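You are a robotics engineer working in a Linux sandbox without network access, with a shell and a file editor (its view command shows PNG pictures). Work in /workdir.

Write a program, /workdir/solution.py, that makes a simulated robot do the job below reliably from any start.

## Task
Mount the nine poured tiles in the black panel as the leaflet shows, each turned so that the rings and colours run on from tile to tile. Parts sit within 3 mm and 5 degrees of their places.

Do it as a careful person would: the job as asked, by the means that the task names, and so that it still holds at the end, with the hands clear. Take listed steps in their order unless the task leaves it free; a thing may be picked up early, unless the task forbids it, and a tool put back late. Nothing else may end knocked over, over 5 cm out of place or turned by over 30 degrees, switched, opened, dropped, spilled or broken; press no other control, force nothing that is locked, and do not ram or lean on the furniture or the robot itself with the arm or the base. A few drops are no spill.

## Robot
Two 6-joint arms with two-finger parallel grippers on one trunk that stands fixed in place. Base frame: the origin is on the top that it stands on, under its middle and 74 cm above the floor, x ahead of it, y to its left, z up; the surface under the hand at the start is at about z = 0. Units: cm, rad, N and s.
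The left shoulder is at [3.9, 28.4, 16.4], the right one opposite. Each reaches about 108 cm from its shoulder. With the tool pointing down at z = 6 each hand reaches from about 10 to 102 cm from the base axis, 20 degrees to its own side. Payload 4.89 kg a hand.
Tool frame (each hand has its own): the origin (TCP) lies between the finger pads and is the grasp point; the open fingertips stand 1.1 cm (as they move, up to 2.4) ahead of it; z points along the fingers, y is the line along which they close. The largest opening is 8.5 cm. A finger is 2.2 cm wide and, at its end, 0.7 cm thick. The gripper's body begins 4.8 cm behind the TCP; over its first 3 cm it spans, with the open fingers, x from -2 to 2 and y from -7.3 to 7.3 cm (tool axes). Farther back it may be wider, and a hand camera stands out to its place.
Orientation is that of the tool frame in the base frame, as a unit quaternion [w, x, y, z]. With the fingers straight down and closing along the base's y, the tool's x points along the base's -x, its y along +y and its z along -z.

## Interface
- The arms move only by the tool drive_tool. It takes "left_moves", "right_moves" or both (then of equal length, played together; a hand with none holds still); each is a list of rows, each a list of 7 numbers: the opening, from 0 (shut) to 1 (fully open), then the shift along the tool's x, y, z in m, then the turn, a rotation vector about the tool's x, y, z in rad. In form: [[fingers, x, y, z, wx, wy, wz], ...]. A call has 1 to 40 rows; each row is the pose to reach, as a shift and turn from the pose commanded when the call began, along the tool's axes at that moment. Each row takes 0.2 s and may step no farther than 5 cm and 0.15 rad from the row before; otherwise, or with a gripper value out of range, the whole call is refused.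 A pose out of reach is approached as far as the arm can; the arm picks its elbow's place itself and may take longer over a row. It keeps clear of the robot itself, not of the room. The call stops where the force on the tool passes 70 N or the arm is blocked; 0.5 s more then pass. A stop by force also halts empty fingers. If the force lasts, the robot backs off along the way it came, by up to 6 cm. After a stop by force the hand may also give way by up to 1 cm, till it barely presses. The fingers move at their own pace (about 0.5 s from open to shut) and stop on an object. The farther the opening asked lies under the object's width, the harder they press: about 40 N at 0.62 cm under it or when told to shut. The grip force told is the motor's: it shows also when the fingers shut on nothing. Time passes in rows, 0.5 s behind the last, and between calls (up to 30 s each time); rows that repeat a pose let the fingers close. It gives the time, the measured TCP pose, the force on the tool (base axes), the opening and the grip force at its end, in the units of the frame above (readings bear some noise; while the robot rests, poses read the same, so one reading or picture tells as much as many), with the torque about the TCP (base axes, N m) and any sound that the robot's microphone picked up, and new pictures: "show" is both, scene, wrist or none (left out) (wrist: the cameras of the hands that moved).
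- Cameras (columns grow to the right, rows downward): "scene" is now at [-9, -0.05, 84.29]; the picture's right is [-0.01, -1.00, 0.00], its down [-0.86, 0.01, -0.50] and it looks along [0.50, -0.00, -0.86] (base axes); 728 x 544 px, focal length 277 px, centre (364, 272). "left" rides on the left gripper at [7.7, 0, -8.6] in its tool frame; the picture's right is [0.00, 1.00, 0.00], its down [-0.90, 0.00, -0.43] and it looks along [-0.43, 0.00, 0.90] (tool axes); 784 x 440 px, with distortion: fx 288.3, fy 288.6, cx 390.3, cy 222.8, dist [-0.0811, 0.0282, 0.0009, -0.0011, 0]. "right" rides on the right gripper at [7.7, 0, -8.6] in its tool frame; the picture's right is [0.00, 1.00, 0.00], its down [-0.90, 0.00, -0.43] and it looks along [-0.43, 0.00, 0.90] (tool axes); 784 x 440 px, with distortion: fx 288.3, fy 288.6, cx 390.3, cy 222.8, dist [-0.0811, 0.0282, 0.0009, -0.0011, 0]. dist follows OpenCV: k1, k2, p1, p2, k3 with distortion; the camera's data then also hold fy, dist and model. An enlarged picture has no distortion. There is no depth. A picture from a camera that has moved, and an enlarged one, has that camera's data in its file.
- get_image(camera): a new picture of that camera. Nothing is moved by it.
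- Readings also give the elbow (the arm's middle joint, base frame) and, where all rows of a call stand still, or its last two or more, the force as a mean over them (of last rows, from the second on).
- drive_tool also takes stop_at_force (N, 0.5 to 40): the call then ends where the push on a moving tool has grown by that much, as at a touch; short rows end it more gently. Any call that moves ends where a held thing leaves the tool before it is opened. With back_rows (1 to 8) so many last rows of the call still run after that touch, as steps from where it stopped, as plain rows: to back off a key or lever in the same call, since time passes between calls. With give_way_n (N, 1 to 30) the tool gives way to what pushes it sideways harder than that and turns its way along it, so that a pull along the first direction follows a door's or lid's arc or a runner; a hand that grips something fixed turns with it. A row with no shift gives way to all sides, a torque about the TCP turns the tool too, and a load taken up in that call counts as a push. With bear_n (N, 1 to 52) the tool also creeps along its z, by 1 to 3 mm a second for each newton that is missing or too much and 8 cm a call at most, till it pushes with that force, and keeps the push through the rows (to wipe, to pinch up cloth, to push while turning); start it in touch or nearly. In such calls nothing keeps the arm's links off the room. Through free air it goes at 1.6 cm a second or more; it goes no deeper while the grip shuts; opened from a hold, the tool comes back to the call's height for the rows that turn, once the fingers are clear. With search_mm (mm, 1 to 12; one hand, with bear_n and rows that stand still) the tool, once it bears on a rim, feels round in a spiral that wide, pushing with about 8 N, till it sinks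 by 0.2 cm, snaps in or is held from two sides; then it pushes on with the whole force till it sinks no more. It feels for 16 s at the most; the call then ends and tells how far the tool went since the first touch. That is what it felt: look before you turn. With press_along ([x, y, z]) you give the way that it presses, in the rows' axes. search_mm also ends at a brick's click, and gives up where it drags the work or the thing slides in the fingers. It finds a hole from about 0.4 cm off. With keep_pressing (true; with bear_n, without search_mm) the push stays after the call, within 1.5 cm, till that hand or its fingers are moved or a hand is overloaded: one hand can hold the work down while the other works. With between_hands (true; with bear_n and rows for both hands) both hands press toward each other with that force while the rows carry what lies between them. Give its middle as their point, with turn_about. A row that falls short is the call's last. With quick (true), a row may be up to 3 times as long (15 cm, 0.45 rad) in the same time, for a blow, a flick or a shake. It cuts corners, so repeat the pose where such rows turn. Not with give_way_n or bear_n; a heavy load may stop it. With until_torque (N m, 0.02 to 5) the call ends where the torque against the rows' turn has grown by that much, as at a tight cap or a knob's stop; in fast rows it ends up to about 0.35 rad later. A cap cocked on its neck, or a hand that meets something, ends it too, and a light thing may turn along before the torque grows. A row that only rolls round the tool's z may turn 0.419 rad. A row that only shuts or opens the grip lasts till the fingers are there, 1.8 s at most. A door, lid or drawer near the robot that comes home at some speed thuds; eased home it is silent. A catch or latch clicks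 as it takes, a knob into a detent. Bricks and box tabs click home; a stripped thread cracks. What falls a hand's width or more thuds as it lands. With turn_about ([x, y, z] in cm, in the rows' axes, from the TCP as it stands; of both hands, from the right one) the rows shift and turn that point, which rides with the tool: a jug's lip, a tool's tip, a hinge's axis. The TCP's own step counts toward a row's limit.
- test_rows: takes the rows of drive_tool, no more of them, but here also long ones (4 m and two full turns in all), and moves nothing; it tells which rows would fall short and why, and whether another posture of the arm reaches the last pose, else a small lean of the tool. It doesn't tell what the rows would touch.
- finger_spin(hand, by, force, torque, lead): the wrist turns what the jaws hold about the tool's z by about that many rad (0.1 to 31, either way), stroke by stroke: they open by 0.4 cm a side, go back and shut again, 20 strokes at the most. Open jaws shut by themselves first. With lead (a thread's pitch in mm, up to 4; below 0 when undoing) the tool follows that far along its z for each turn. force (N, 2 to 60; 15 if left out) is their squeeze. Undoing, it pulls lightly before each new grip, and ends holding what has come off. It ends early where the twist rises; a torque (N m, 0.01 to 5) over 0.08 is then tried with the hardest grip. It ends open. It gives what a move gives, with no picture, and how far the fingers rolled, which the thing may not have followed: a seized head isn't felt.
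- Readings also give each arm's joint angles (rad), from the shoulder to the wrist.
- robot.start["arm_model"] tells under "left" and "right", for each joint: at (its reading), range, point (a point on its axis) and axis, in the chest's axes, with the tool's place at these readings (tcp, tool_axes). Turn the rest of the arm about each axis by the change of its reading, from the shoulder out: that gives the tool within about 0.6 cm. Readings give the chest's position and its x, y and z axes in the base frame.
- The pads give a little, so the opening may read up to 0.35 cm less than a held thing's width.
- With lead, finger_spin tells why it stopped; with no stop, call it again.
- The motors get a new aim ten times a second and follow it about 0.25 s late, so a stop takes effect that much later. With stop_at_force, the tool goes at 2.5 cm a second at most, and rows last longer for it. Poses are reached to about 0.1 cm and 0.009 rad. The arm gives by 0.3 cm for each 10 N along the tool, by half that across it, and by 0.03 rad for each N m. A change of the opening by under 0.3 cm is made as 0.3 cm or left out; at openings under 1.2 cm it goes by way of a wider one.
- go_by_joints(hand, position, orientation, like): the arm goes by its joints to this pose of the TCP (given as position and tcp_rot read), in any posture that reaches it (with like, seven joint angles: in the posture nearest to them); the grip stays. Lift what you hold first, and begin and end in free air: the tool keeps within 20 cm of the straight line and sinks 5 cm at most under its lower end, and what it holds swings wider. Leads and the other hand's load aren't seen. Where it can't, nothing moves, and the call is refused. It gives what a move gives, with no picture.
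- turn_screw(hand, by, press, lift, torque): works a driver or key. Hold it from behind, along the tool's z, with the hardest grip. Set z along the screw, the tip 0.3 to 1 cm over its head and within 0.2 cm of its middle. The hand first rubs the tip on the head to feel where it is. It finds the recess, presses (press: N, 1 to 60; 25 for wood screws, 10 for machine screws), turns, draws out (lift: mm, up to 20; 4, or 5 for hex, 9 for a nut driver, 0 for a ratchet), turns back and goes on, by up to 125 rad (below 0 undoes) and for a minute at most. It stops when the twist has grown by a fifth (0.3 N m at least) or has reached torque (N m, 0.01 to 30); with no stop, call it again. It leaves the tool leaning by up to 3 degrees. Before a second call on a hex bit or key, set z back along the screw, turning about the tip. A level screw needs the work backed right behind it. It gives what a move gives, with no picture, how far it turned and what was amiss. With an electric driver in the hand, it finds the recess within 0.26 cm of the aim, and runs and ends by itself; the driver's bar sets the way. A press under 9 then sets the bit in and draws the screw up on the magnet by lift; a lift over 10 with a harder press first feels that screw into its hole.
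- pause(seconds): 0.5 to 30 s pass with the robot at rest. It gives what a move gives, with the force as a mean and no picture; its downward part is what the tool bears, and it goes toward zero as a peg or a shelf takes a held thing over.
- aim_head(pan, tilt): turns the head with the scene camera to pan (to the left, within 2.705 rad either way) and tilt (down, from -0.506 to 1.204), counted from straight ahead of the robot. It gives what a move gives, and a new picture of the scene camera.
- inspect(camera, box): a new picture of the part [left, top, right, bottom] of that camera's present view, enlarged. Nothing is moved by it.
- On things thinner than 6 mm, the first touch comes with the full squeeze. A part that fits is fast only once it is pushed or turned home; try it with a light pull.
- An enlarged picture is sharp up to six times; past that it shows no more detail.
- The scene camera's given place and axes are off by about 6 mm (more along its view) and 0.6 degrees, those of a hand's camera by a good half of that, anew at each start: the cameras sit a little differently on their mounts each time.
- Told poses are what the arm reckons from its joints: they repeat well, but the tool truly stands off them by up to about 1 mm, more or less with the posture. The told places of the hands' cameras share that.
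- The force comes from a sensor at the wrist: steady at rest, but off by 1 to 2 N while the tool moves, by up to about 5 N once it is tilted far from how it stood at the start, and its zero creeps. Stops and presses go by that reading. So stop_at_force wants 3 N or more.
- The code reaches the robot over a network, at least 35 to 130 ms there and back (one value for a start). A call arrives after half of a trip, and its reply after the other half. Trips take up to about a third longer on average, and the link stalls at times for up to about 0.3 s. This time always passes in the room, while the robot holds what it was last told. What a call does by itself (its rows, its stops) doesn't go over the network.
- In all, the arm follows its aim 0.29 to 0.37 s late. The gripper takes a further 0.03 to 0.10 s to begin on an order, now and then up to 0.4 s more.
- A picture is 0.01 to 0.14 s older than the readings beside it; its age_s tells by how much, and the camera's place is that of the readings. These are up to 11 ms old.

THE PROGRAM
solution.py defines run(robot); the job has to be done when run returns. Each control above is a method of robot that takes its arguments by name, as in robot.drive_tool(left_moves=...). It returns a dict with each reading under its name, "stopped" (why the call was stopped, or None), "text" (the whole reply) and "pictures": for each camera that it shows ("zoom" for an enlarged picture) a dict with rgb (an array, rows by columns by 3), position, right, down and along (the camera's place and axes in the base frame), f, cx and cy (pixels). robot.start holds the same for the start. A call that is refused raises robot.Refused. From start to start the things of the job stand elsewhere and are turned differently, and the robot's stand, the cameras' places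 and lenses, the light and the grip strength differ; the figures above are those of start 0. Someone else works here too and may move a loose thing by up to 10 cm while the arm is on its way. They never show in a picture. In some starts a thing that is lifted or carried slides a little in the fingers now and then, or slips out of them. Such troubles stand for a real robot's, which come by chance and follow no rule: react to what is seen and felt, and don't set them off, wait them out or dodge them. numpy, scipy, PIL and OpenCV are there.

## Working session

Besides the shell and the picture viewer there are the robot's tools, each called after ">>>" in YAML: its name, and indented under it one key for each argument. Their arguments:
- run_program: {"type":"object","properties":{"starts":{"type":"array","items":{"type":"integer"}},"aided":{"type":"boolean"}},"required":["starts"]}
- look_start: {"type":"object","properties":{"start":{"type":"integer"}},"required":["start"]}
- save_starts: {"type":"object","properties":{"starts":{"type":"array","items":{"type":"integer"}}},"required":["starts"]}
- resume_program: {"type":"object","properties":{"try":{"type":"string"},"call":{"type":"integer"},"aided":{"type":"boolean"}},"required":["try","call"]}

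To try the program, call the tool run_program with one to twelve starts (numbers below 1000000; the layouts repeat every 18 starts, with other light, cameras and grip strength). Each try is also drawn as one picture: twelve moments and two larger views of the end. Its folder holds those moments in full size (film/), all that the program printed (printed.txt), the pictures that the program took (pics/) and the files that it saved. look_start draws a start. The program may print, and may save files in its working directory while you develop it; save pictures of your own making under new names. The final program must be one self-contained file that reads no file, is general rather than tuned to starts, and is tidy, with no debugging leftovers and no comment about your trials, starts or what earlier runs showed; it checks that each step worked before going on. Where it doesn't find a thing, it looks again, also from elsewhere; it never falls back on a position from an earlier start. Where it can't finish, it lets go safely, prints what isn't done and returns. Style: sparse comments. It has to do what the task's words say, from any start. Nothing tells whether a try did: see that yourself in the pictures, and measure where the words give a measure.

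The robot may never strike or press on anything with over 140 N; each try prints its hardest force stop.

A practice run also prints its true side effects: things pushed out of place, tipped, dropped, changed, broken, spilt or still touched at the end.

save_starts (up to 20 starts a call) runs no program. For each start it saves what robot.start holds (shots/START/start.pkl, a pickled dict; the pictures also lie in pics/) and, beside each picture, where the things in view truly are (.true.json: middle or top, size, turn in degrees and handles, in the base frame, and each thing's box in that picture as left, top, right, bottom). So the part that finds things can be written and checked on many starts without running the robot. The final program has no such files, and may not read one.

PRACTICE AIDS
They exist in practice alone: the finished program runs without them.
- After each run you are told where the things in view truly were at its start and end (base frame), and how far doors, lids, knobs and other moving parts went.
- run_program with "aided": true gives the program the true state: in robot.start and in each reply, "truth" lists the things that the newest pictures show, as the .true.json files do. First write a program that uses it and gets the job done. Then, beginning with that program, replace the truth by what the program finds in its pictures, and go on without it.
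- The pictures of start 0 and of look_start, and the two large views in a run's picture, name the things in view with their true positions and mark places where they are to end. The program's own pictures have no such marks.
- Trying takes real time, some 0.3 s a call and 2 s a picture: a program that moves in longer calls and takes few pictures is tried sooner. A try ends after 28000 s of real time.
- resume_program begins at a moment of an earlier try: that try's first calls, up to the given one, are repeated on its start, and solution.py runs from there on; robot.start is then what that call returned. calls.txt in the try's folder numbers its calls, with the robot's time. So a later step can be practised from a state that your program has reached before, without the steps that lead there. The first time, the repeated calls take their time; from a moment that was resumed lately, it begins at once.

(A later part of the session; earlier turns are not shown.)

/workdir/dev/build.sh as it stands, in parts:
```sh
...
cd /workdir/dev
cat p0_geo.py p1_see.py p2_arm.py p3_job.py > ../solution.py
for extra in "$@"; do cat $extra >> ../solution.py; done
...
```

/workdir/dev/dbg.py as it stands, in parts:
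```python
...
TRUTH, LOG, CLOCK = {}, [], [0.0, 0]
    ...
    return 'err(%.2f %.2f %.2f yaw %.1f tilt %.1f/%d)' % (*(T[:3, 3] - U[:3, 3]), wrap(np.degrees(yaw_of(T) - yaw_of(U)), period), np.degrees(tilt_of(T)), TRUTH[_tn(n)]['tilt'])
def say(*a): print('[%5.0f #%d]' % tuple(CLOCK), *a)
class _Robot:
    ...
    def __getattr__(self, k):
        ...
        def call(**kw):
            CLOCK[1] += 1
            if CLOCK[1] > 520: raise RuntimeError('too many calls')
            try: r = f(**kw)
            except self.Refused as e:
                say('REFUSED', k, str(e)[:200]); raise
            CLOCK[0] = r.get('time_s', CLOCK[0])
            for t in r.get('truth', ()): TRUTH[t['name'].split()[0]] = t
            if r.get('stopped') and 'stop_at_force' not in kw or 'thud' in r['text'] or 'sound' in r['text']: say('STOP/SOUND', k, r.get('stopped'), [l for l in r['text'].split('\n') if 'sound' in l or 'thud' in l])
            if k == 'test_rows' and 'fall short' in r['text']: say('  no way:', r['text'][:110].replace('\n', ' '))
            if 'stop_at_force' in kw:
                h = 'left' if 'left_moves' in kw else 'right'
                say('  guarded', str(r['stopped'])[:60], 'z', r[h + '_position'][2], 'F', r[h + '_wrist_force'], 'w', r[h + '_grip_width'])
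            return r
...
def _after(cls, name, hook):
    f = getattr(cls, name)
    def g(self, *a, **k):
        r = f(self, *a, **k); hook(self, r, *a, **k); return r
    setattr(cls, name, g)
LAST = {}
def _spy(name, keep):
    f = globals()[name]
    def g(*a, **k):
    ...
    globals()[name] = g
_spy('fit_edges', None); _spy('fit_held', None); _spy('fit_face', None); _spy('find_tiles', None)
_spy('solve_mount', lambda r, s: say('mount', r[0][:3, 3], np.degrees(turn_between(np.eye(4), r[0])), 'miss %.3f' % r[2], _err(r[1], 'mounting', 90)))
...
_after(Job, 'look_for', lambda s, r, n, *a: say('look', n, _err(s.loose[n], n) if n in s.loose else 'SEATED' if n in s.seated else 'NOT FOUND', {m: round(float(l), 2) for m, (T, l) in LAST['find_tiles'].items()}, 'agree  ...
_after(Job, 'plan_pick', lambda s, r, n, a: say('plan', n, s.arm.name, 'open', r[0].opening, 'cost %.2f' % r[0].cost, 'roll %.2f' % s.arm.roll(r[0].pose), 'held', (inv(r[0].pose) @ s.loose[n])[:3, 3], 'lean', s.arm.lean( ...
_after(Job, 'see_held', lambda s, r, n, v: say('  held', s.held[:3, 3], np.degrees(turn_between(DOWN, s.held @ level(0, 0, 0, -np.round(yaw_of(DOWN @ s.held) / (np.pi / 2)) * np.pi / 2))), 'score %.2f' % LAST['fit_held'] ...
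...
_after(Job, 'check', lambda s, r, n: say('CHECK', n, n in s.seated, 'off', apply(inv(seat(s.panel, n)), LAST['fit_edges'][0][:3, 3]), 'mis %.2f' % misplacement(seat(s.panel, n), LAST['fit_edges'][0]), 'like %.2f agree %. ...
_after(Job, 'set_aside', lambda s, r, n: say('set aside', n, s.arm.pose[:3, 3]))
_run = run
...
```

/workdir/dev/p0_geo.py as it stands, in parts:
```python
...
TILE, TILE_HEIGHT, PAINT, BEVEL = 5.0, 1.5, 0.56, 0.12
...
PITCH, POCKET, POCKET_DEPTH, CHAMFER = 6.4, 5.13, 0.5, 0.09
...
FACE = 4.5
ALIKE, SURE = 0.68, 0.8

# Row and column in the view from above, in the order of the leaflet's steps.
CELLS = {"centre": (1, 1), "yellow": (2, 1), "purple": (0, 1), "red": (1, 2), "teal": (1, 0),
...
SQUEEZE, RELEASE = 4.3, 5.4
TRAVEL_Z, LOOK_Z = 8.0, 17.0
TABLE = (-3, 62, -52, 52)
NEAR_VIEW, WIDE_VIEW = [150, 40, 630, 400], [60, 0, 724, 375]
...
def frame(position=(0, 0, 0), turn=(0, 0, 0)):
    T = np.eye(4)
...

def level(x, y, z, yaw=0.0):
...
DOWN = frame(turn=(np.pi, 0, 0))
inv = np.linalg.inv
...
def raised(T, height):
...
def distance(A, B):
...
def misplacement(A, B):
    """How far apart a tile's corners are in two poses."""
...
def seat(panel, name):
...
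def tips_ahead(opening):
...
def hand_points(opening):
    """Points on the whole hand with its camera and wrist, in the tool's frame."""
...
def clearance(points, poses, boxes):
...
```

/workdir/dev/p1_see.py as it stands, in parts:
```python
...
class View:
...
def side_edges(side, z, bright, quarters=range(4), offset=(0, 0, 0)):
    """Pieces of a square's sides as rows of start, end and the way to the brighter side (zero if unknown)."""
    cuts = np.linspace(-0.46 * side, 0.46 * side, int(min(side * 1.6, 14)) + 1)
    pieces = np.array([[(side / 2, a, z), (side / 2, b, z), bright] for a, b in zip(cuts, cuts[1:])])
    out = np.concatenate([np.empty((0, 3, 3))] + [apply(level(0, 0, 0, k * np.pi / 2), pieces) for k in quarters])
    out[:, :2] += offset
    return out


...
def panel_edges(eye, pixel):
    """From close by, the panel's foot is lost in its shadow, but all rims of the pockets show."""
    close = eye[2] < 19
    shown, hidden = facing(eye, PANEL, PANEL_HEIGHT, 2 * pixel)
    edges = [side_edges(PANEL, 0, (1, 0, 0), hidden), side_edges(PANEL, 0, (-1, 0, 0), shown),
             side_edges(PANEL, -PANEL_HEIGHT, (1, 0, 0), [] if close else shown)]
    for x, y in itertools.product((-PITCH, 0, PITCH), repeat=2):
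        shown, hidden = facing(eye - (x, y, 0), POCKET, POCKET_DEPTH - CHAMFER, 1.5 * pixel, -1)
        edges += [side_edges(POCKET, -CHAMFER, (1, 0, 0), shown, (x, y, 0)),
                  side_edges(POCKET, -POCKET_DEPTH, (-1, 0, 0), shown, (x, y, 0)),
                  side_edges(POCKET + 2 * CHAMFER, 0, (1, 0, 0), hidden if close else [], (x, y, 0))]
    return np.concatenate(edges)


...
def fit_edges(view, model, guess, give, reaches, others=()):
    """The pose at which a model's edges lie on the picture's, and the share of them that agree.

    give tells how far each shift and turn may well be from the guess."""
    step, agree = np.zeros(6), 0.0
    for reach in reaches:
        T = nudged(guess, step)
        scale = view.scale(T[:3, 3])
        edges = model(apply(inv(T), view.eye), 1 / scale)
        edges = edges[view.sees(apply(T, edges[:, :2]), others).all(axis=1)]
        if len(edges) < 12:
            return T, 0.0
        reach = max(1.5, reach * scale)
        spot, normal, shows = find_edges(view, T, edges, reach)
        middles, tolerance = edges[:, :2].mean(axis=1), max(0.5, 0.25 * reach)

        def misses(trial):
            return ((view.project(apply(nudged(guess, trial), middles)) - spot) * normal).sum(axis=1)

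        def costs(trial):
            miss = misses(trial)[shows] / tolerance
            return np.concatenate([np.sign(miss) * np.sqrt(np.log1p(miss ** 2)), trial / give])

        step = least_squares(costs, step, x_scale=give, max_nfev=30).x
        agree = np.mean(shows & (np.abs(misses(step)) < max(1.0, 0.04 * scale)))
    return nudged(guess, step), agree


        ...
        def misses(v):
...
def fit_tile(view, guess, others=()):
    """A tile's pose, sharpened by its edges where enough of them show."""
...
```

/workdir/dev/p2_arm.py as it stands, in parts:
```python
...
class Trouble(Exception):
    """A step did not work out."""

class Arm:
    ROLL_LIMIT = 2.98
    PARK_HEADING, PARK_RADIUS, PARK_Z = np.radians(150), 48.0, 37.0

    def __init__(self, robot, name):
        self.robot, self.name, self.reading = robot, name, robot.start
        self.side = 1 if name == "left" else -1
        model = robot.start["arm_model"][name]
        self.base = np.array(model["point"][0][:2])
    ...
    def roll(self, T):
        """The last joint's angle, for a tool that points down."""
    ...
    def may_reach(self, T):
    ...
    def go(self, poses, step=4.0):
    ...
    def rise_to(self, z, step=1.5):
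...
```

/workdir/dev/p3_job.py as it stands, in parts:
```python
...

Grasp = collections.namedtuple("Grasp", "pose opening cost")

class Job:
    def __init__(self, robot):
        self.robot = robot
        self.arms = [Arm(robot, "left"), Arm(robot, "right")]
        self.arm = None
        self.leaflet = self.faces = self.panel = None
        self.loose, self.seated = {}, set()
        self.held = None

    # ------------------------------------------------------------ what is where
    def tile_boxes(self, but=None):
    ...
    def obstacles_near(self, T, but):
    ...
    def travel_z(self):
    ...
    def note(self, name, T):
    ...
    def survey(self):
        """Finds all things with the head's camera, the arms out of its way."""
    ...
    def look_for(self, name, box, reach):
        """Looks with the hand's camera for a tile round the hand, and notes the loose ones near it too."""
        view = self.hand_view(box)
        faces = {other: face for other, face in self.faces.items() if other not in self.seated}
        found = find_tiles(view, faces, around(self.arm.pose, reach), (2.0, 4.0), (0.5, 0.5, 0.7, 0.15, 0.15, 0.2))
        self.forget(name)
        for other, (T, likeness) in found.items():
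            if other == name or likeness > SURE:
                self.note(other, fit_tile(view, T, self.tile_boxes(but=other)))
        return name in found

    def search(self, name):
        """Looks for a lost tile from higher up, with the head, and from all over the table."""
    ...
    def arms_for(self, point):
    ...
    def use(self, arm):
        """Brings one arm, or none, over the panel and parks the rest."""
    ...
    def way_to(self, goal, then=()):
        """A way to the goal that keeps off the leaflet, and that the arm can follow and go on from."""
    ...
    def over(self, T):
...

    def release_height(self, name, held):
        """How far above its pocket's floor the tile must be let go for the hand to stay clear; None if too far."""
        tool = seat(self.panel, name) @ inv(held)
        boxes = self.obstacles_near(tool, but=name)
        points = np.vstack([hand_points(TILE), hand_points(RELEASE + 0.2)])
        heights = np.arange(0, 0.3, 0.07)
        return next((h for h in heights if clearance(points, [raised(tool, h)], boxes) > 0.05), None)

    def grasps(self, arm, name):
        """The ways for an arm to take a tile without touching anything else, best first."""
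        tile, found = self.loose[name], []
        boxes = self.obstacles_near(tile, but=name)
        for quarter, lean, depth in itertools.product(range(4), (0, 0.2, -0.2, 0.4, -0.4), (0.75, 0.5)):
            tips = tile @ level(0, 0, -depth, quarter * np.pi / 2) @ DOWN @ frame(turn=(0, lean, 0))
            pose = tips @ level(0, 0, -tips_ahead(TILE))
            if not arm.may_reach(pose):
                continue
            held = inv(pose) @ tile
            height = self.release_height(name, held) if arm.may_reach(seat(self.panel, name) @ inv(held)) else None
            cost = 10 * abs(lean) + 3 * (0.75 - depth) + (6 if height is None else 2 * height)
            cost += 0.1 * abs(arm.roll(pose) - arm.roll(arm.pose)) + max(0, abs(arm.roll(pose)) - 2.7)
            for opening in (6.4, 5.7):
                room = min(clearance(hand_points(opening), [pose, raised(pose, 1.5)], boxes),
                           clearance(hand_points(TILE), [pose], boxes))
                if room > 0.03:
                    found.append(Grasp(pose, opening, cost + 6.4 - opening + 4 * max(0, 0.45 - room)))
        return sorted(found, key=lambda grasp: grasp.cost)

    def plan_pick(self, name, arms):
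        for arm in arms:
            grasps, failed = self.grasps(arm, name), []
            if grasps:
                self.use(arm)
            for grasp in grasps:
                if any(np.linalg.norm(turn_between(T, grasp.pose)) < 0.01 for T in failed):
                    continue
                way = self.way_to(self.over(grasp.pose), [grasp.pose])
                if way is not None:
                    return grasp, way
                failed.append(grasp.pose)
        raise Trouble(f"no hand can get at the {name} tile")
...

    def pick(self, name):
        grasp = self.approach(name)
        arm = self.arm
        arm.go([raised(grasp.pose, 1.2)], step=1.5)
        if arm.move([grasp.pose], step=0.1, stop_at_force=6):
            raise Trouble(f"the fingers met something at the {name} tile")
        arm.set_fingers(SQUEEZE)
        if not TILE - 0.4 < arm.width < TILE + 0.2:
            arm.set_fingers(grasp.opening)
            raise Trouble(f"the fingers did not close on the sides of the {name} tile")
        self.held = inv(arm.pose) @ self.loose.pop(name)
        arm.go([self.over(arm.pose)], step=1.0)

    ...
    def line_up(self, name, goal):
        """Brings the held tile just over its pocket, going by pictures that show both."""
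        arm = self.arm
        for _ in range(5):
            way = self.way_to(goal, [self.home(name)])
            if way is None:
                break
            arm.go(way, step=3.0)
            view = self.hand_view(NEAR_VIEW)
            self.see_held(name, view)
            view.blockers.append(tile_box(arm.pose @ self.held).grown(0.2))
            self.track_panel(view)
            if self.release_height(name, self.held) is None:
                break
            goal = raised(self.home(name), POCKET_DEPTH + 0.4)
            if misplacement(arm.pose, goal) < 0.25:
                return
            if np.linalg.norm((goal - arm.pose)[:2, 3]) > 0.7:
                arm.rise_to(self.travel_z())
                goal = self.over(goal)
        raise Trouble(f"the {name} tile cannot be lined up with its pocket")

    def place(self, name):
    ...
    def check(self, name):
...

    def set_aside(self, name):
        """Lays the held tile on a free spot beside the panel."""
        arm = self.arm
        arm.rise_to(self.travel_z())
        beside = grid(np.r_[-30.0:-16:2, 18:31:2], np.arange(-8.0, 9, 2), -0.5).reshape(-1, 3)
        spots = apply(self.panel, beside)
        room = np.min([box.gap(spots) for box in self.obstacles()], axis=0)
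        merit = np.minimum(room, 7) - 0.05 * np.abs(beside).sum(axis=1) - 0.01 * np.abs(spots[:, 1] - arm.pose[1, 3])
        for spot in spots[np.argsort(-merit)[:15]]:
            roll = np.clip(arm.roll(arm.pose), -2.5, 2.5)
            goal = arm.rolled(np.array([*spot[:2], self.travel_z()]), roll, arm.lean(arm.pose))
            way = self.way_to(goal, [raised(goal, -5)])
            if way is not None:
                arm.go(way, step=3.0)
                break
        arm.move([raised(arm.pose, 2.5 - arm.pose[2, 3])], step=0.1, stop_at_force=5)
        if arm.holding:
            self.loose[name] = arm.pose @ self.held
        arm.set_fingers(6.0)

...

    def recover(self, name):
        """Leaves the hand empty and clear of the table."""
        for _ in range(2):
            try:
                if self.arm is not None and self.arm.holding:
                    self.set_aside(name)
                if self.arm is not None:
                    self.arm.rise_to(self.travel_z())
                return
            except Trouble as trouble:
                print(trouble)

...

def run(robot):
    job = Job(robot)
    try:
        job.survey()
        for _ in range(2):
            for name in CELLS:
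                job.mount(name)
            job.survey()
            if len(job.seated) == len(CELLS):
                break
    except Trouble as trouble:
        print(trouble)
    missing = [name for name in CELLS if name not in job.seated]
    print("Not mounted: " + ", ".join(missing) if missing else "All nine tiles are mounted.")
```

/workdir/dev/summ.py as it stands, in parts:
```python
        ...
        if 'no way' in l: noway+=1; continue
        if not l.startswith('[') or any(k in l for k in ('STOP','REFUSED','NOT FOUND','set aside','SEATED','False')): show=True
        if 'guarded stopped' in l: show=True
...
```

View /tmp/m.png

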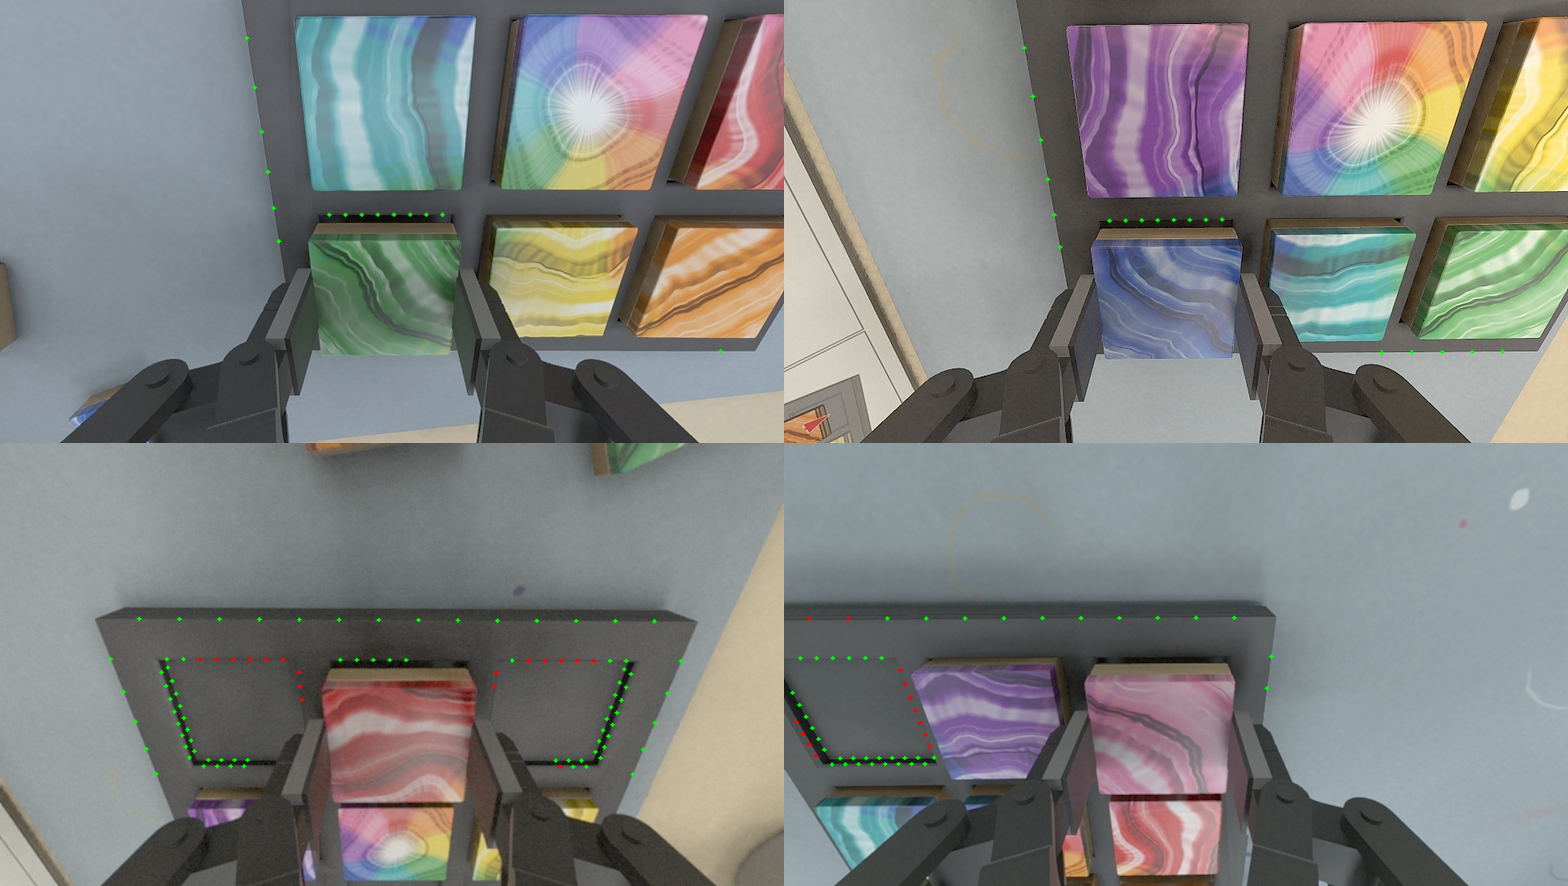

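```bash
cd /workdir/dev; python3 - <<'EOF'
def sub(path, *pairs):
    s=open(path).read()
    for a,b in pairs:
        assert s.count(a)==1,(path,a,s.count(a))
        s=s.replace(a,b)
    open(path,'w').write(s)
def between(path,a,b,new):
    s=open(path).read(); i=s.index(a); j=s.index(b,i); open(path,'w').write(s[:i]+new+s[j:])
sub('p0_geo.py',("ALIKE, SURE = 0.68, 0.8\n","ALIKE, SURE = 0.68, 0.8\nFAINT = 0.5\n"),
 ("TRAVEL_Z, LOOK_Z","""GRIP_DEPTHS, GRIP_OPENINGS = (0.85, 0.7, 0.5), (6.4, 5.7)
# Shift along the tile and lean of the tool, in the order in which they are tried.
GRIP_STYLES = ([(0, 0)], [(1.3, 0), (-1.3, 0), (0, 0.2), (0, -0.2)], [(0, 0.4), (0, -0.4)])
TRAVEL_Z, LOOK_Z"""))
sub('p1_see.py',
 ('''    """Pieces of a square's sides as rows of start, end and the way to the brighter side (zero if unknown)."""
    cuts = np.linspace(-0.46 * side, 0.46 * side, int(min(side * 1.6, 14)) + 1)
''','''    """Pieces of a square's sides, each as its start, its end and the way to the brighter side.

    That way is zero if unknown, and FAINT long for an edge that need not show."""
    cuts = np.linspace(-0.46 * side, 0.46 * side, int(side * 1.6) + 1)
'''),
 ("side_edges(POCKET + 2 * CHAMFER, 0, (1, 0, 0), hidden","side_edges(POCKET + 2 * CHAMFER, 0, (FAINT, 0, 0), hidden"),
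 ("        if len(edges) < 12:\n","        faint = np.isclose(np.linalg.norm(edges[:, 2], axis=1), FAINT)\n        if (~faint).sum() < 8:\n"),
 ("        agree = np.mean(shows & (np.abs(misses(step)) < max(1.0, 0.04 * scale)))","        hits = shows & (np.abs(misses(step)) < max(1.0, 0.04 * scale))\n        agree = hits[hits | ~faint].mean()"))
sub('p2_arm.py',('''class Arm:''','''class Cramped(Trouble):
    """There is no room for the fingers."""


class Arm:'''))
sub('p3_job.py',
 ("        self.held = None\n","        self.carried = self.held = None\n"),
 ("                self.note(other, fit_tile(view, T, self.tile_boxes(but=other)))","                self.loose[other] = fit_tile(view, T, self.tile_boxes(but=other))"),
 ("        self.held = inv(arm.pose) @ self.loose.pop(name)","        self.carried, self.held = name, inv(arm.pose) @ self.loose.pop(name)"),
 ("            if self.release_height(name, self.held) is None:","            if self.release_height(name, self.held) > 0.36:"),
 ("    def set_aside(self, name):","    def set_aside(self):"),
 ("            self.loose[name] = arm.pose @ self.held","            self.loose[self.carried] = arm.pose @ self.held"),
)
between('p3_job.py','    def release_height','    def pick(','''    def release_height(self, name, held):
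        """How far above its pocket's floor the tile has to be let go for the hand to stay clear."""
        tool = seat(self.panel, name) @ inv(held)
        boxes = self.obstacles_near(tool, but=name)
        points = np.vstack([hand_points(TILE), hand_points(RELEASE + 0.2)])
        heights = np.arange(0, 0.4, 0.07)
        return next((h for h in heights if clearance(points, [raised(tool, h)], boxes) > 0.05), POCKET_DEPTH)

    def grasps(self, arm, name):
        """The ways for an arm to take a tile, the plainest and roomiest first."""
        tile = self.loose[name]
        boxes = self.obstacles_near(tile, but=name)
        for styles in GRIP_STYLES:
            found = []
            for (shift, lean), quarter, depth in itertools.product(styles, range(4), GRIP_DEPTHS):
                tips = tile @ level(0, 0, -depth, quarter * np.pi / 2) @ DOWN @ frame((shift, 0, 0), (0, lean, 0))
                pose = tips @ level(0, 0, -tips_ahead(TILE))
                if not arm.may_reach(pose):
                    continue
                held = inv(pose) @ tile
                height = self.release_height(name, held)
                direct = height < 0.22 and arm.may_reach(seat(self.panel, name) @ inv(held))
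                cost = 3 * (GRIP_DEPTHS[0] - depth) + 2 * height + 6 * (not direct) + 0.5 * abs(shift)
                cost += 0.1 * abs(arm.roll(pose) - arm.roll(arm.pose)) + max(0, abs(arm.roll(pose)) - 2.7)
                shut = clearance(hand_points(TILE), [pose], boxes)
                for opening in GRIP_OPENINGS:
                    room = min(shut, clearance(hand_points(opening), [pose, raised(pose, 1.5)], boxes))
                    found.append(Grasp(pose, opening, room, cost + GRIP_OPENINGS[0] - opening + 4 * max(0, 0.4 - room)))
            yield from sorted(found, key=lambda grasp: grasp.cost)

    def plan_pick(self, name, arms, least_room):
        for arm in arms:
            failed = []
            for grasp in self.grasps(arm, name):
                if grasp.room < least_room or any(np.allclose(T[:3, :3], grasp.pose[:3, :3]) for T in failed):
                    continue
                self.use(arm)
                way = self.way_to(self.over(grasp.pose), [grasp.pose])
                if way is not None:
                    return grasp, way
                failed.append(grasp.pose)
        raise Cramped(f"no hand can get at the {name} tile")

    def approach(self, name):
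        """Brings a hand over the tile, and returns the grasp once a look from there has confirmed it."""
        arms = self.arms_for(self.loose[name][:3, 3])
        for looks in range(5):
            grasp, way = self.plan_pick(name, arms, 0.03 if looks else -np.inf)
            confirmed = looks > 0 and distance(self.arm.pose, way[-1]) < 2.5 and (len(way) == 1 or looks > 1)
            self.arm.opening = grasp.opening
            self.arm.go(way)
            if confirmed:
                return grasp
            if self.look_for(name, NEAR_VIEW, 11):
                self.note(name, self.loose[name])
            if name not in self.loose:
                break
            arms.sort(key=lambda arm: arm is not self.arm)
        raise Trouble(f"the {name} tile is not where it was")

''')
between('p3_job.py','    def recover','def run(','''    def recover(self):
        """Leaves the hand empty and clear of the table."""
        for _ in range(2):
            try:
                if self.arm is not None and self.arm.holding:
                    self.set_aside()
                if self.arm is not None:
                    self.arm.rise_to(self.travel_z())
                return
            except Trouble as trouble:
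                print(trouble)

    def clear_round(self, T, reach, but):
        """Lays aside the nearest loose tile within reach of a place, if there is one."""
        near = [name for name in self.loose if name != but and distance(self.loose[name], T) < reach]
        if near:
            self.pick(min(near, key=lambda name: distance(self.loose[name], T)))
            self.recover()

    def mount(self, name):
        cramped = False
        for attempt in range(8):
            try:
                if attempt in (4, 6) and name not in self.seated:
                    self.survey()
                if name not in self.loose and name not in self.seated:
                    self.search(name)
                if name in self.seated:
                    return
                if cramped:
                    self.clear_round(self.loose[name], 9, but=name)
                self.clear_round(seat(self.panel, name), 6, but=name)
                cramped = False
                self.pick(name)
                self.place(name)
                self.check(name)
            except Trouble as trouble:
                print(trouble)
                cramped = isinstance(trouble, Cramped)
                self.recover()


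''')
sub('p3_job.py',('"Grasp", "pose opening cost"','"Grasp", "pose opening room cost"'))
sub('dbg.py',("def say(*a): print('[%5.0f #%d]' % tuple(CLOCK), *a)","""_print, _file = print, open('debug.txt', 'w')
def say(*a): _print('[%5.0f #%d]' % tuple(CLOCK), *a, file=_file, flush=True)
def print(*a): _print(*[str(x)[:70] for x in a]); _print(*a, file=_file, flush=True)"""),
 ("lambda s, r, n, a: say('plan', n, s.arm.name, 'open', r[0].opening,","lambda s, r, n, a, room: say('plan', n, s.arm.name, 'open', r[0].opening, 'room %.2f' % r[0].room,"),
 ("lambda s, r, n: say('set aside', n, ","lambda s, r: say('set aside', s.carried, "),
 ("str(r['stopped'])[:60]","str(r['stopped'])[:110]"),
 ("_after(Job, 'set_aside'","_after(Job, 'review', lambda s, r, p: say('review', len(s.seated), ' '.join('%.2f/%.2f' % (misplacement(seat(s.panel, n), T), l) for (T, l), n in zip(FACEFITS[-len(s.seated):], list(s.seated))), 'agree %.2f' % LAST['fit_edges'][1]))\n_after(Job, 'set_aside'"),
 ("_spy('fit_face', None)","FACEFITS = []; _spy('fit_face', lambda r, *a: FACEFITS.append(r))"))
sub('summ.py',("'set aside',","'set aside','review',"))
EOF
./build.sh dbg.py
```

```text
1190 ../solution.py
```

>>> run_program:
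  starts: [2,3,4,5,12,15]
  aided: true

```text
start 2: the program crashed; ended at 180 s after 108 calls; force stops 0; side effects: none; picture: runs/013_start2/film.png
truly, at the start (base frame, cm): mounting panel middle [27.1, 4.0, 1.5], turned -90.0 degrees; blue poured tile middle [15.0, 27.3, 1.4], turned 143.0 degrees; purple poured tile middle [36.7, -25.0, 1.4], turned -155.0 degrees; pink poured tile middle [24.0, 28.6, 1.4], turned -66.0 degrees; teal poured tile middle [41.8, -12.6, 1.4], turned 159.0 degrees; white poured tile middle [5.7, -13.1, 0.8], turned -164.0 degrees; red poured tile middle [42.4, 22.8, 1.4], turned 179.0 degrees; green poured tile middle [21.7, -24.7, 1.4], turned 2.0 degrees; yellow poured tile middle [28.6, 21.0, 1.4], turned 93.0 degrees; orange poured tile middle [42.7, 2.3, 1.4], turned 30.0 degrees; leaflet middle [57.8, 4.0, 13.3], turned -90.0 degrees; tile work board middle [30.3, 4.0, 0.3], turned -90.0 degrees
truly, at the end (base frame, cm): mounting panel middle [27.1, 4.0, 1.5], turned -90.0 degrees; blue poured tile middle [15.0, 27.3, 1.4], turned 143.0 degrees; purple poured tile middle [33.5, 4.0, 2.6], turned -90.0 degrees; pink poured tile middle [24.0, 28.6, 1.4], turned -66.0 degrees; teal poured tile middle [41.8, -12.6, 1.4], turned 159.0 degrees; white poured tile middle [27.0, 4.1, 2.6], turned -90.0 degrees; red poured tile middle [27.1, -2.4, 2.6], turned -90.0 degrees; green poured tile middle [21.7, -24.7, 1.4], turned 2.0 degrees; yellow poured tile middle [20.7, 4.1, 2.6], turned -90.0 degrees; orange poured tile middle [42.7, 2.3, 1.4], turned 30.0 degrees; tile work board middle [30.3, 4.0, 0.3], turned -90.0 degrees; leaflet middle [57.8, 4.0, 13.3], turned -90.0 degrees; teal mailer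 front wall middle [-5.3, -82.0, 0.2], turned to 0.0 degrees (shut 90.0, open 0.0); teal mailer left front ear middle [-5.2, -71.0, 0.2], turned to -0.0 degrees (shut 90.0, open 0.0)
truly, parts that move: teal mailer left lid wing turns from 90 (shut) to 0 (open) degrees: 0 at the start, 0 to 0 on the way, 0 at the end; teal mailer lid turns from 90 (shut) to 0 (open) degrees: -0 at the start, -0 to -0 on the way, -0 at the end; teal mailer front wall turns from 90 (shut) to 0 (open) degrees: 0 at the start, 0 to 0 on the way, 0 at the end; teal mailer left front ear turns from 90 (shut) to 0 (open) degrees: -0 at the start, -0 to -0 on the way, -0 at the end
Traceback (most recent call last):
  File "solution.py", line 1187, in run
    try: _run(_Robot(robot))
         ~~~~^^^^^^^^^^^^^^^
  File "solution.py", line 1111, in run
    job.mount(name)
    ~~~~~~~~~^^^^^^
  File "solution.py", line 1096, in mount
    self.pick(name)
    ~~~~~~~~~^^^^^^
  File "solution.py", line 969, in pick
    grasp = self.approach(name)
  File "solution.py", line 961, in approach
    if self.look_for(name, NEAR_VIEW, 11):
       ~~~~~~~~~~~~~^^^^^^^^^^^^^^^^^^^^^
  File "solution.py", line 1160, in g
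    r = f(self, *a, **k); hook(self, r, *a, **k); return r
                          ~~~~^^^^^^^^^^^^^^^^^^
  File "solution.py", line 1177, in <lambda>
    _after(Job, 'look_for', lambda s, r, n, *a: say('look', n, _err(s.loose[n], n) if n in s.loose else 'SEATED' if n in s.seated else 'NOT FOUND', {m: round(float(l), 2) for m, (T, l) in LAST['find_tiles'].items()}, 'agree %.2f' % LAST['fit_edges'][1]))
                                                               ~~~~^^^^^^^^^^^^^^^
  File "solution.py", line 1130, in _err
    U = _true(n)
  File "solution.py", line 1128, in _true
    return t and level(t['centre'][0], t['centre'][1], t['foot_top_z'][1] if not t['tilt'] else t['centre'][2] + .75, np.radians(t['yaw']))
                                                                                 ~^^^^^^^^
KeyError: 'tilt'

start 3: the program ran to its end; ended at 332 s after 217 calls; force stops 0; side effects: none; picture: runs/013_start3/film.png
truly, at the start (base frame, cm): mounting panel middle [32.1, -1.0, 1.5], turned -90.0 degrees; blue poured tile middle [16.3, 12.9, 1.1], turned -93.0 degrees; purple poured tile middle [49.0, -8.6, 1.4], turned -8.0 degrees; pink poured tile middle [35.5, 31.3, 1.4], turned -161.0 degrees; teal poured tile middle [47.3, 2.5, 1.4], turned -165.0 degrees; white poured tile middle [24.3, -22.5, 1.4], turned -84.0 degrees; red poured tile middle [42.0, 20.3, 1.4], turned 14.0 degrees; green poured tile middle [27.9, -31.8, 1.4], turned -11.0 degrees; yellow poured tile middle [31.7, 20.5, 1.4], turned 168.0 degrees; orange poured tile middle [37.7, -23.1, 1.4], turned -115.0 degrees; leaflet middle [62.8, -1.0, 13.3], turned -90.0 degrees; tile work board middle [35.3, -1.0, 0.3], turned -90.0 degrees
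truly, at the end (base frame, cm): mounting panel middle [32.1, -1.0, 1.5], turned -90.0 degrees; blue poured tile middle [38.5, 5.4, 2.6], turned -90.0 degrees; purple poured tile middle [38.4, -1.0, 2.6], turned -90.0 degrees; pink poured tile middle [38.5, -7.4, 2.6], turned -90.0 degrees; teal poured tile middle [32.1, 5.4, 2.6], turned -90.0 degrees; white poured tile middle [32.1, -0.9, 2.6], turned -90.0 degrees; red poured tile middle [32.0, -7.4, 2.6], turned -90.0 degrees; green poured tile middle [25.7, 5.4, 2.6], turned -90.0 degrees; yellow poured tile middle [25.7, -1.0, 2.6], turned -90.0 degrees; orange poured tile middle [25.6, -7.4, 2.6], turned -90.0 degrees
truly, parts that move: teal mailer tuck flap turns from 90 (shut) to 0 (open) degrees: -0 at the start, -0 to -0 on the way, -0 at the end; teal mailer left lid wing turns from 90 (shut) to 0 (open) degrees: 0 at the start, 0 to 0 on the way, 0 at the end; teal mailer lid turns from 90 (shut) to 0 (open) degrees: -0 at the start, -0 to -0 on the way, -0 at the end; teal mailer left inner wall turns from 90 (shut) to 0 (open) degrees: 0 at the start, 0 to 0 on the way, 0 at the end; teal mailer left wall top turns from 90 (shut) to 0 (open) degrees: 0 at the start, 0 to 0 on the way, 0 at the end
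All nine tiles are mounted.

start 4: the program ran to its end; ended at 449 s after 276 calls; force stops 0; side effects: none; picture: runs/013_start4/film.png
truly, at the start (base frame, cm): mounting panel middle [35.1, -1.8, 1.5], turned -9.0 degrees; blue poured tile middle [11.4, 11.2, 0.8], turned -26.0 degrees; purple poured tile middle [33.3, -30.8, 1.4], turned -93.0 degrees; pink poured tile middle [37.0, 30.2, 1.4], turned 72.0 degrees; teal poured tile middle [40.3, -21.3, 1.4], turned 169.0 degrees; white poured tile middle [15.0, -15.5, 1.1], turned 157.0 degrees; red poured tile middle [41.1, 18.6, 1.4], turned 139.0 degrees; green poured tile middle [17.9, -30.3, 1.4], turned -2.0 degrees; yellow poured tile middle [33.0, 17.8, 1.4], turned 84.0 degrees; orange poured tile middle [32.4, -18.4, 1.4], turned -86.0 degrees; leaflet middle [63.1, -0.9, 13.3], turned -89.0 degrees; tile work board middle [33.7, -1.3, 0.3], turned -88.0 degrees
truly, at the end (base frame, cm): mounting panel middle [35.1, -1.8, 1.5], turned -9.0 degrees; blue poured tile middle [42.4, 3.4, 2.6], turned -99.0 degrees; purple poured tile middle [41.4, -2.8, 2.6], turned -100.0 degrees; pink poured tile middle [40.4, -9.1, 2.6], turned -99.0 degrees; teal poured tile middle [36.1, 4.5, 2.6], turned -99.0 degrees; white poured tile middle [35.1, -1.9, 2.6], turned -99.0 degrees; red poured tile middle [34.1, -8.1, 2.6], turned -99.0 degrees; green poured tile middle [29.7, 5.5, 2.6], turned -99.0 degrees; yellow poured tile middle [28.8, -0.8, 2.6], turned -99.0 degrees; orange poured tile middle [27.8, -7.1, 2.6], turned -100.0 degrees
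truly, parts that move: teal mailer tuck flap turns from 90 (shut) to 0 (open) degrees: -0 at the start, -0 to -0 on the way, -0 at the end; teal mailer back wall turns from 90 (shut) to 0 (open) degrees: -0 at the start, -0 to -0 on the way, -0 at the end; teal mailer left outer wall turns from 90 (shut) to 0 (open) degrees: -0 at the start, -0 to -0 on the way, -0 at the end; teal mailer left inner wall turns from 90 (shut) to 0 (open) degrees: 0 at the start, 0 to 0 on the way, 0 at the end; teal mailer left wall top turns from 90 (shut) to 0 (open) degrees: 0 at the start, 0 to 0 on the way, 0 at the end
no hand can get at the teal tile
the fingers met something at the orange tile
the green tile is not where it was
All nine tiles are mounted.

start 5: the program crashed; ended at 802 s after 520 calls; force stops 0; side effects: none; picture: runs/013_start5/film.png
truly, at the start (base frame, cm): mounting panel middle [32.0, 9.0, 1.5], turned -90.0 degrees; blue poured tile middle [25.4, 32.4, 1.4], turned -3.0 degrees; purple poured tile middle [36.5, -22.3, 1.4], turned -25.0 degrees; pink poured tile middle [36.4, 36.8, 1.4], turned 69.0 degrees; teal poured tile middle [47.7, 13.1, 1.4], turned -86.0 degrees; white poured tile middle [19.0, -7.0, 1.4], turned 116.0 degrees; red poured tile middle [41.4, 28.2, 1.4], turned -163.0 degrees; green poured tile middle [21.7, -15.2, 1.4], turned -74.0 degrees; yellow poured tile middle [27.9, 24.6, 1.4], turned 34.0 degrees; orange poured tile middle [41.2, -10.9, 1.4], turned -137.0 degrees; leaflet middle [63.1, 7.9, 13.3], turned -89.0 degrees; tile work board middle [35.3, 9.0, 0.3], turned -90.0 degrees
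truly, at the end (base frame, cm): mounting panel middle [32.0, 9.0, 1.5], turned -90.0 degrees; blue poured tile middle [25.4, 32.4, 1.4], turned -3.0 degrees; purple poured tile middle [38.4, 9.0, 2.6], turned -90.0 degrees; pink poured tile middle [38.5, 2.6, 2.6], turned -90.0 degrees; teal poured tile middle [32.0, 15.4, 2.6], turned -90.0 degrees; white poured tile middle [32.0, 9.0, 2.6], turned -89.0 degrees; red poured tile middle [32.0, 2.6, 2.6], turned -90.0 degrees; green poured tile middle [25.7, 15.4, 2.6], turned -90.0 degrees; yellow poured tile middle [25.6, 9.0, 2.6], turned -90.0 degrees; orange poured tile middle [25.7, 2.6, 2.6], turned -90.0 degrees; tile work board middle [35.3, 9.0, 0.3], turned -90.0 degrees; leaflet middle [63.1, 7.9, 13.3], turned -89.0 degrees
truly, parts that move: teal mailer tuck flap turns from 90 (shut) to 0 (open) degrees: -0 at the start, -0 to -0 on the way, -0 at the end; teal mailer lid turns from 90 (shut) to 0 (open) degrees: -0 at the start, -0 to -0 on the way, -0 at the end; teal mailer left lid wing turns from 90 (shut) to 0 (open) degrees: 0 at the start, 0 to 0 on the way, 0 at the end; teal mailer right lid wing turns from 90 (shut) to 0 (open) degrees: 0 at the start, 0 to 0 on the way, 0 at the end; teal mailer left inner wall turns from 90 (shut) to 0 (open) degrees: 0 at the start, 0 to 0 on the way, 0 at the end; teal mailer right back ear turns from 90 (shut) to 0 (open) degrees: 0 at the start, 0 to 0 on the way, 0 at the end; teal mailer back wall turns from 90 (shut) to 0 (open) degrees: -0 at the start, -0 to -0 on the way, -0 at the end
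the right camera's views of the panel do not agree
the right camera's views of the panel do not agree
the right camera's views of the panel do not agree
the right camera's views of the panel do not agree
the right camera's views of the panel do not agree
the right camera's views of the panel do not agree
the right camera's views of the panel do not agree
the right camera's views of the panel do not agree
the right camera's views of the panel do not agree
the right camera's views of the panel do not agree
the right camera's views of the panel do not agree
the right camera's views of the panel do not agree
the right camera's views of the panel do not agree
Traceback (most recent call last):
  File "solution.py", line 1187, in run
    try: _run(_Robot(robot))
         ~~~~^^^^^^^^^^^^^^^
  File "solution.py", line 1111, in run
    job.mount(name)
    ~~~~~~~~~^^^^^^
  File "solution.py", line 1096, in mount
    self.pick(name)
    ~~~~~~~~~^^^^^^
  File "solution.py", line 969, in pick
    grasp = self.approach(name)
  File "solution.py", line 955, in approach
    grasp, way = self.plan_pick(name, arms, 0.03 if looks else -np.inf)
                 ~~~~~~~~~~~~~~^^^^^^^^^^^^^^^^^^^^^^^^^^^^^^^^^^^^^^^^
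  File "solution.py", line 1160, in g
    r = f(self, *a, **k); hook(self, r, *a, **k); return r
  File "solution.py", line 944, in plan_pick
    self.use(arm)
    ~~~~~~~~^^^^^
  File "solution.py", line 893, in use
    self.calibrate()
    ~~~~~~~~~~~~~~^^
  File "solution.py", line 826, in calibrate
    view = self.hand_view(WIDE_VIEW)
  File "solution.py", line 1160, in g
    r = f(self, *a, **k); hook(self, r, *a, **k); return r
  File "solution.py", line 753, in hand_view
    picture = self.robot.inspect(camera=arm.name, box=box)["pictures"]["zoom"]
              ~~~~~~~~~~~~~~~~~~^^^^^^^^^^^^^^^^^^^^^^^^^^
  File "solution.py", line 1144, in call
    if CLOCK[1] > 520: raise RuntimeError('too many calls')
                       ^^^^^^^^^^^^^^^^^^^^^^^^^^^^^^^^^^^^
RuntimeError: too many calls

start 12: the program crashed; ended at 813 s after 520 calls; force stops 0; side effects: none; picture: runs/013_start12/film.png
truly, at the start (base frame, cm): mounting panel middle [28.1, 8.7, 1.5], turned -92.0 degrees; purple poured tile middle [37.1, -21.7, 1.4], turned 168.0 degrees; pink poured tile middle [30.2, 37.0, 1.4], turned 164.0 degrees; teal poured tile middle [41.8, -10.1, 1.4], turned 61.0 degrees; white poured tile middle [11.0, -20.2, 1.1], turned 19.0 degrees; red poured tile middle [35.2, 28.9, 1.4], turned 174.0 degrees; green poured tile middle [20.6, -19.0, 1.4], turned 64.0 degrees; yellow poured tile middle [44.1, 15.3, 1.4], turned 35.0 degrees; orange poured tile middle [29.0, -8.3, 1.4], turned -90.0 degrees; leaflet middle [61.3, -0.1, 13.3], turned -92.0 degrees; tile work board middle [31.4, 8.6, 0.3], turned -92.0 degrees
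truly, at the end (base frame, cm): mounting panel middle [28.1, 8.7, 1.5], turned -92.0 degrees; blue poured tile middle [20.2, 37.8, 1.4], turned -134.0 degrees; purple poured tile middle [34.5, 8.5, 2.6], turned -92.0 degrees; pink poured tile middle [34.3, 2.1, 2.6], turned -92.0 degrees; teal poured tile middle [28.4, 15.2, 2.6], turned -92.0 degrees; white poured tile middle [28.2, 8.7, 2.6], turned -91.0 degrees; red poured tile middle [27.9, 2.3, 2.6], turned -92.0 degrees; green poured tile middle [21.9, 15.3, 2.6], turned -92.0 degrees; yellow poured tile middle [21.7, 8.9, 2.6], turned -92.0 degrees; orange poured tile middle [21.4, 2.5, 2.6], turned -92.0 degrees; tile work board middle [31.4, 8.6, 0.3], turned -92.0 degrees; leaflet middle [61.3, -0.1, 13.3], turned -92.0 degrees
truly, parts that move: teal mailer back wall turns from 90 (shut) to 0 (open) degrees: -0 at the start, -0 to -0 on the way, -0 at the end; teal mailer left inner wall turns from 90 (shut) to 0 (open) degrees: 0 at the start, 0 to 0 on the way, 0 at the end; teal mailer left wall top turns from 90 (shut) to 0 (open) degrees: 0 at the start, 0 to 0 on the way, 0 at the end; teal mailer left outer wall turns from 90 (shut) to 0 (open) degrees: -0 at the start, -0 to -0 on the way, -0 at the end; teal mailer tuck flap turns from 90 (shut) to 0 (open) degrees: -0 at the start, -0 to -0 on the way, -0 at the end; teal mailer lid turns from 90 (shut) to 0 (open) degrees: -0 at the start, -0 to -0 on the way, -0 at the end; teal mailer right back ear turns from 90 (shut) to 0 (open) degrees: 0 at the start, 0 to 0 on the way, 0 at the end; teal mailer left lid wing turns from 90 (shut) to 0 (open) degrees: 0 at the start, 0 to 0 on the way, 0 at the end
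the right camera's views of the panel do not agree
the right camera's views of the panel do not agree
the right camera's views of the panel do not agree
the right camera's views of the panel do not agree
the right camera's views of the panel do not agree
the right camera's views of the panel do not agree
the right camera's views of the panel do not agree
the right camera's views of the panel do not agree
the right camera's views of the panel do not agree
the right camera's views of the panel do not agree
the right camera's views of the panel do not agree
the right camera's views of the panel do not agree
the right camera's views of the panel do not agree
Traceback (most recent call last):
  File "solution.py", line 1187, in run
    try: _run(_Robot(robot))
         ~~~~^^^^^^^^^^^^^^^
  File "solution.py", line 1111, in run
    job.mount(name)
    ~~~~~~~~~^^^^^^
  File "solution.py", line 1096, in mount
    self.pick(name)
    ~~~~~~~~~^^^^^^
  File "solution.py", line 969, in pick
    grasp = self.approach(name)
  File "solution.py", line 955, in approach
    grasp, way = self.plan_pick(name, arms, 0.03 if looks else -np.inf)
                 ~~~~~~~~~~~~~~^^^^^^^^^^^^^^^^^^^^^^^^^^^^^^^^^^^^^^^^
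  File "solution.py", line 1160, in g
    r = f(self, *a, **k); hook(self, r, *a, **k); return r
  File "solution.py", line 944, in plan_pick
    self.use(arm)
    ~~~~~~~~^^^^^
  File "solution.py", line 893, in use
    self.calibrate()
    ~~~~~~~~~~~~~~^^
  File "solution.py", line 825, in calibrate
    arm.go(way)
    ~~~~~~^^^^^
  File "solution.py", line 670, in go
    stopped = self.move(poses, step)
  File "solution.py", line 664, in move
    self.reading = self.robot.drive_tool(**{self.name + "_moves": rows + rows[-1:]}, show="none", **options)
                   ~~~~~~~~~~~~~~~~~~~~~^^^^^^^^^^^^^^^^^^^^^^^^^^^^^^^^^^^^^^^^^^^^^^^^^^^^^^^^^^^^^^^^^^^^
  File "solution.py", line 1144, in call
    if CLOCK[1] > 520: raise RuntimeError('too many calls')
                       ^^^^^^^^^^^^^^^^^^^^^^^^^^^^^^^^^^^^
RuntimeError: too many calls

start 15: the program ran to its end; ended at 446 s after 321 calls; force stops 0; side effects: none; picture: runs/013_start15/film.png
truly, at the start (base frame, cm): mounting panel middle [32.2, 15.5, 1.5], turned 91.0 degrees; purple poured tile middle [33.6, -12.4, 1.4], turned -132.0 degrees; pink poured tile middle [42.9, 43.0, 1.4], turned 144.0 degrees; teal poured tile middle [43.8, -1.9, 1.4], turned 70.0 degrees; white poured tile middle [13.4, 16.6, 1.1], turned 56.0 degrees; red poured tile middle [41.7, 33.1, 1.4], turned -128.0 degrees; green poured tile middle [21.2, -10.1, 1.4], turned -92.0 degrees; yellow poured tile middle [31.3, 32.5, 1.4], turned -164.0 degrees; orange poured tile middle [26.7, -0.7, 1.4], turned -141.0 degrees; leaflet middle [62.8, 14.0, 13.3], turned -90.0 degrees
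truly, at the end (base frame, cm): mounting panel middle [32.2, 15.5, 1.5], turned 91.0 degrees; blue poured tile middle [38.3, 22.0, 2.6], turned -88.0 degrees; purple poured tile middle [38.6, 15.7, 2.6], turned -89.0 degrees; pink poured tile middle [38.7, 9.3, 2.6], turned -89.0 degrees; teal poured tile middle [32.0, 21.9, 2.6], turned -88.0 degrees; white poured tile middle [32.2, 15.6, 2.6], turned -89.0 degrees; red poured tile middle [32.4, 9.2, 2.6], turned -88.0 degrees; green poured tile middle [25.5, 21.8, 2.6], turned -89.0 degrees; yellow poured tile middle [25.8, 15.4, 2.6], turned -88.0 degrees; orange poured tile middle [26.0, 8.9, 2.6], turned -88.0 degrees
truly, parts that move: teal mailer lid turns from 90 (shut) to 0 (open) degrees: -0 at the start, -0 to -0 on the way, -0 at the end; teal mailer right lid wing turns from 90 (shut) to 0 (open) degrees: 0 at the start, 0 to 0 on the way, 0 at the end; teal mailer back wall turns from 90 (shut) to 0 (open) degrees: -0 at the start, -0 to -0 on the way, -0 at the end; teal mailer right back ear turns from 90 (shut) to 0 (open) degrees: 0 at the start, 0 to 0 on the way, 0 at the end; teal mailer tuck flap turns from 90 (shut) to 0 (open) degrees: -0 at the start, -0 to -0 on the way, -0 at the end; teal mailer left lid wing turns from 90 (shut) to 0 (open) degrees: 0 at the start, 0 to 0 on the way, 0 at the end
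the right arm did not arrive: stopped in row 6 (right hand): the held 
the left arm did not arrive: stopped in row 4 (left hand): the held th
All nine tiles are mounted.
```

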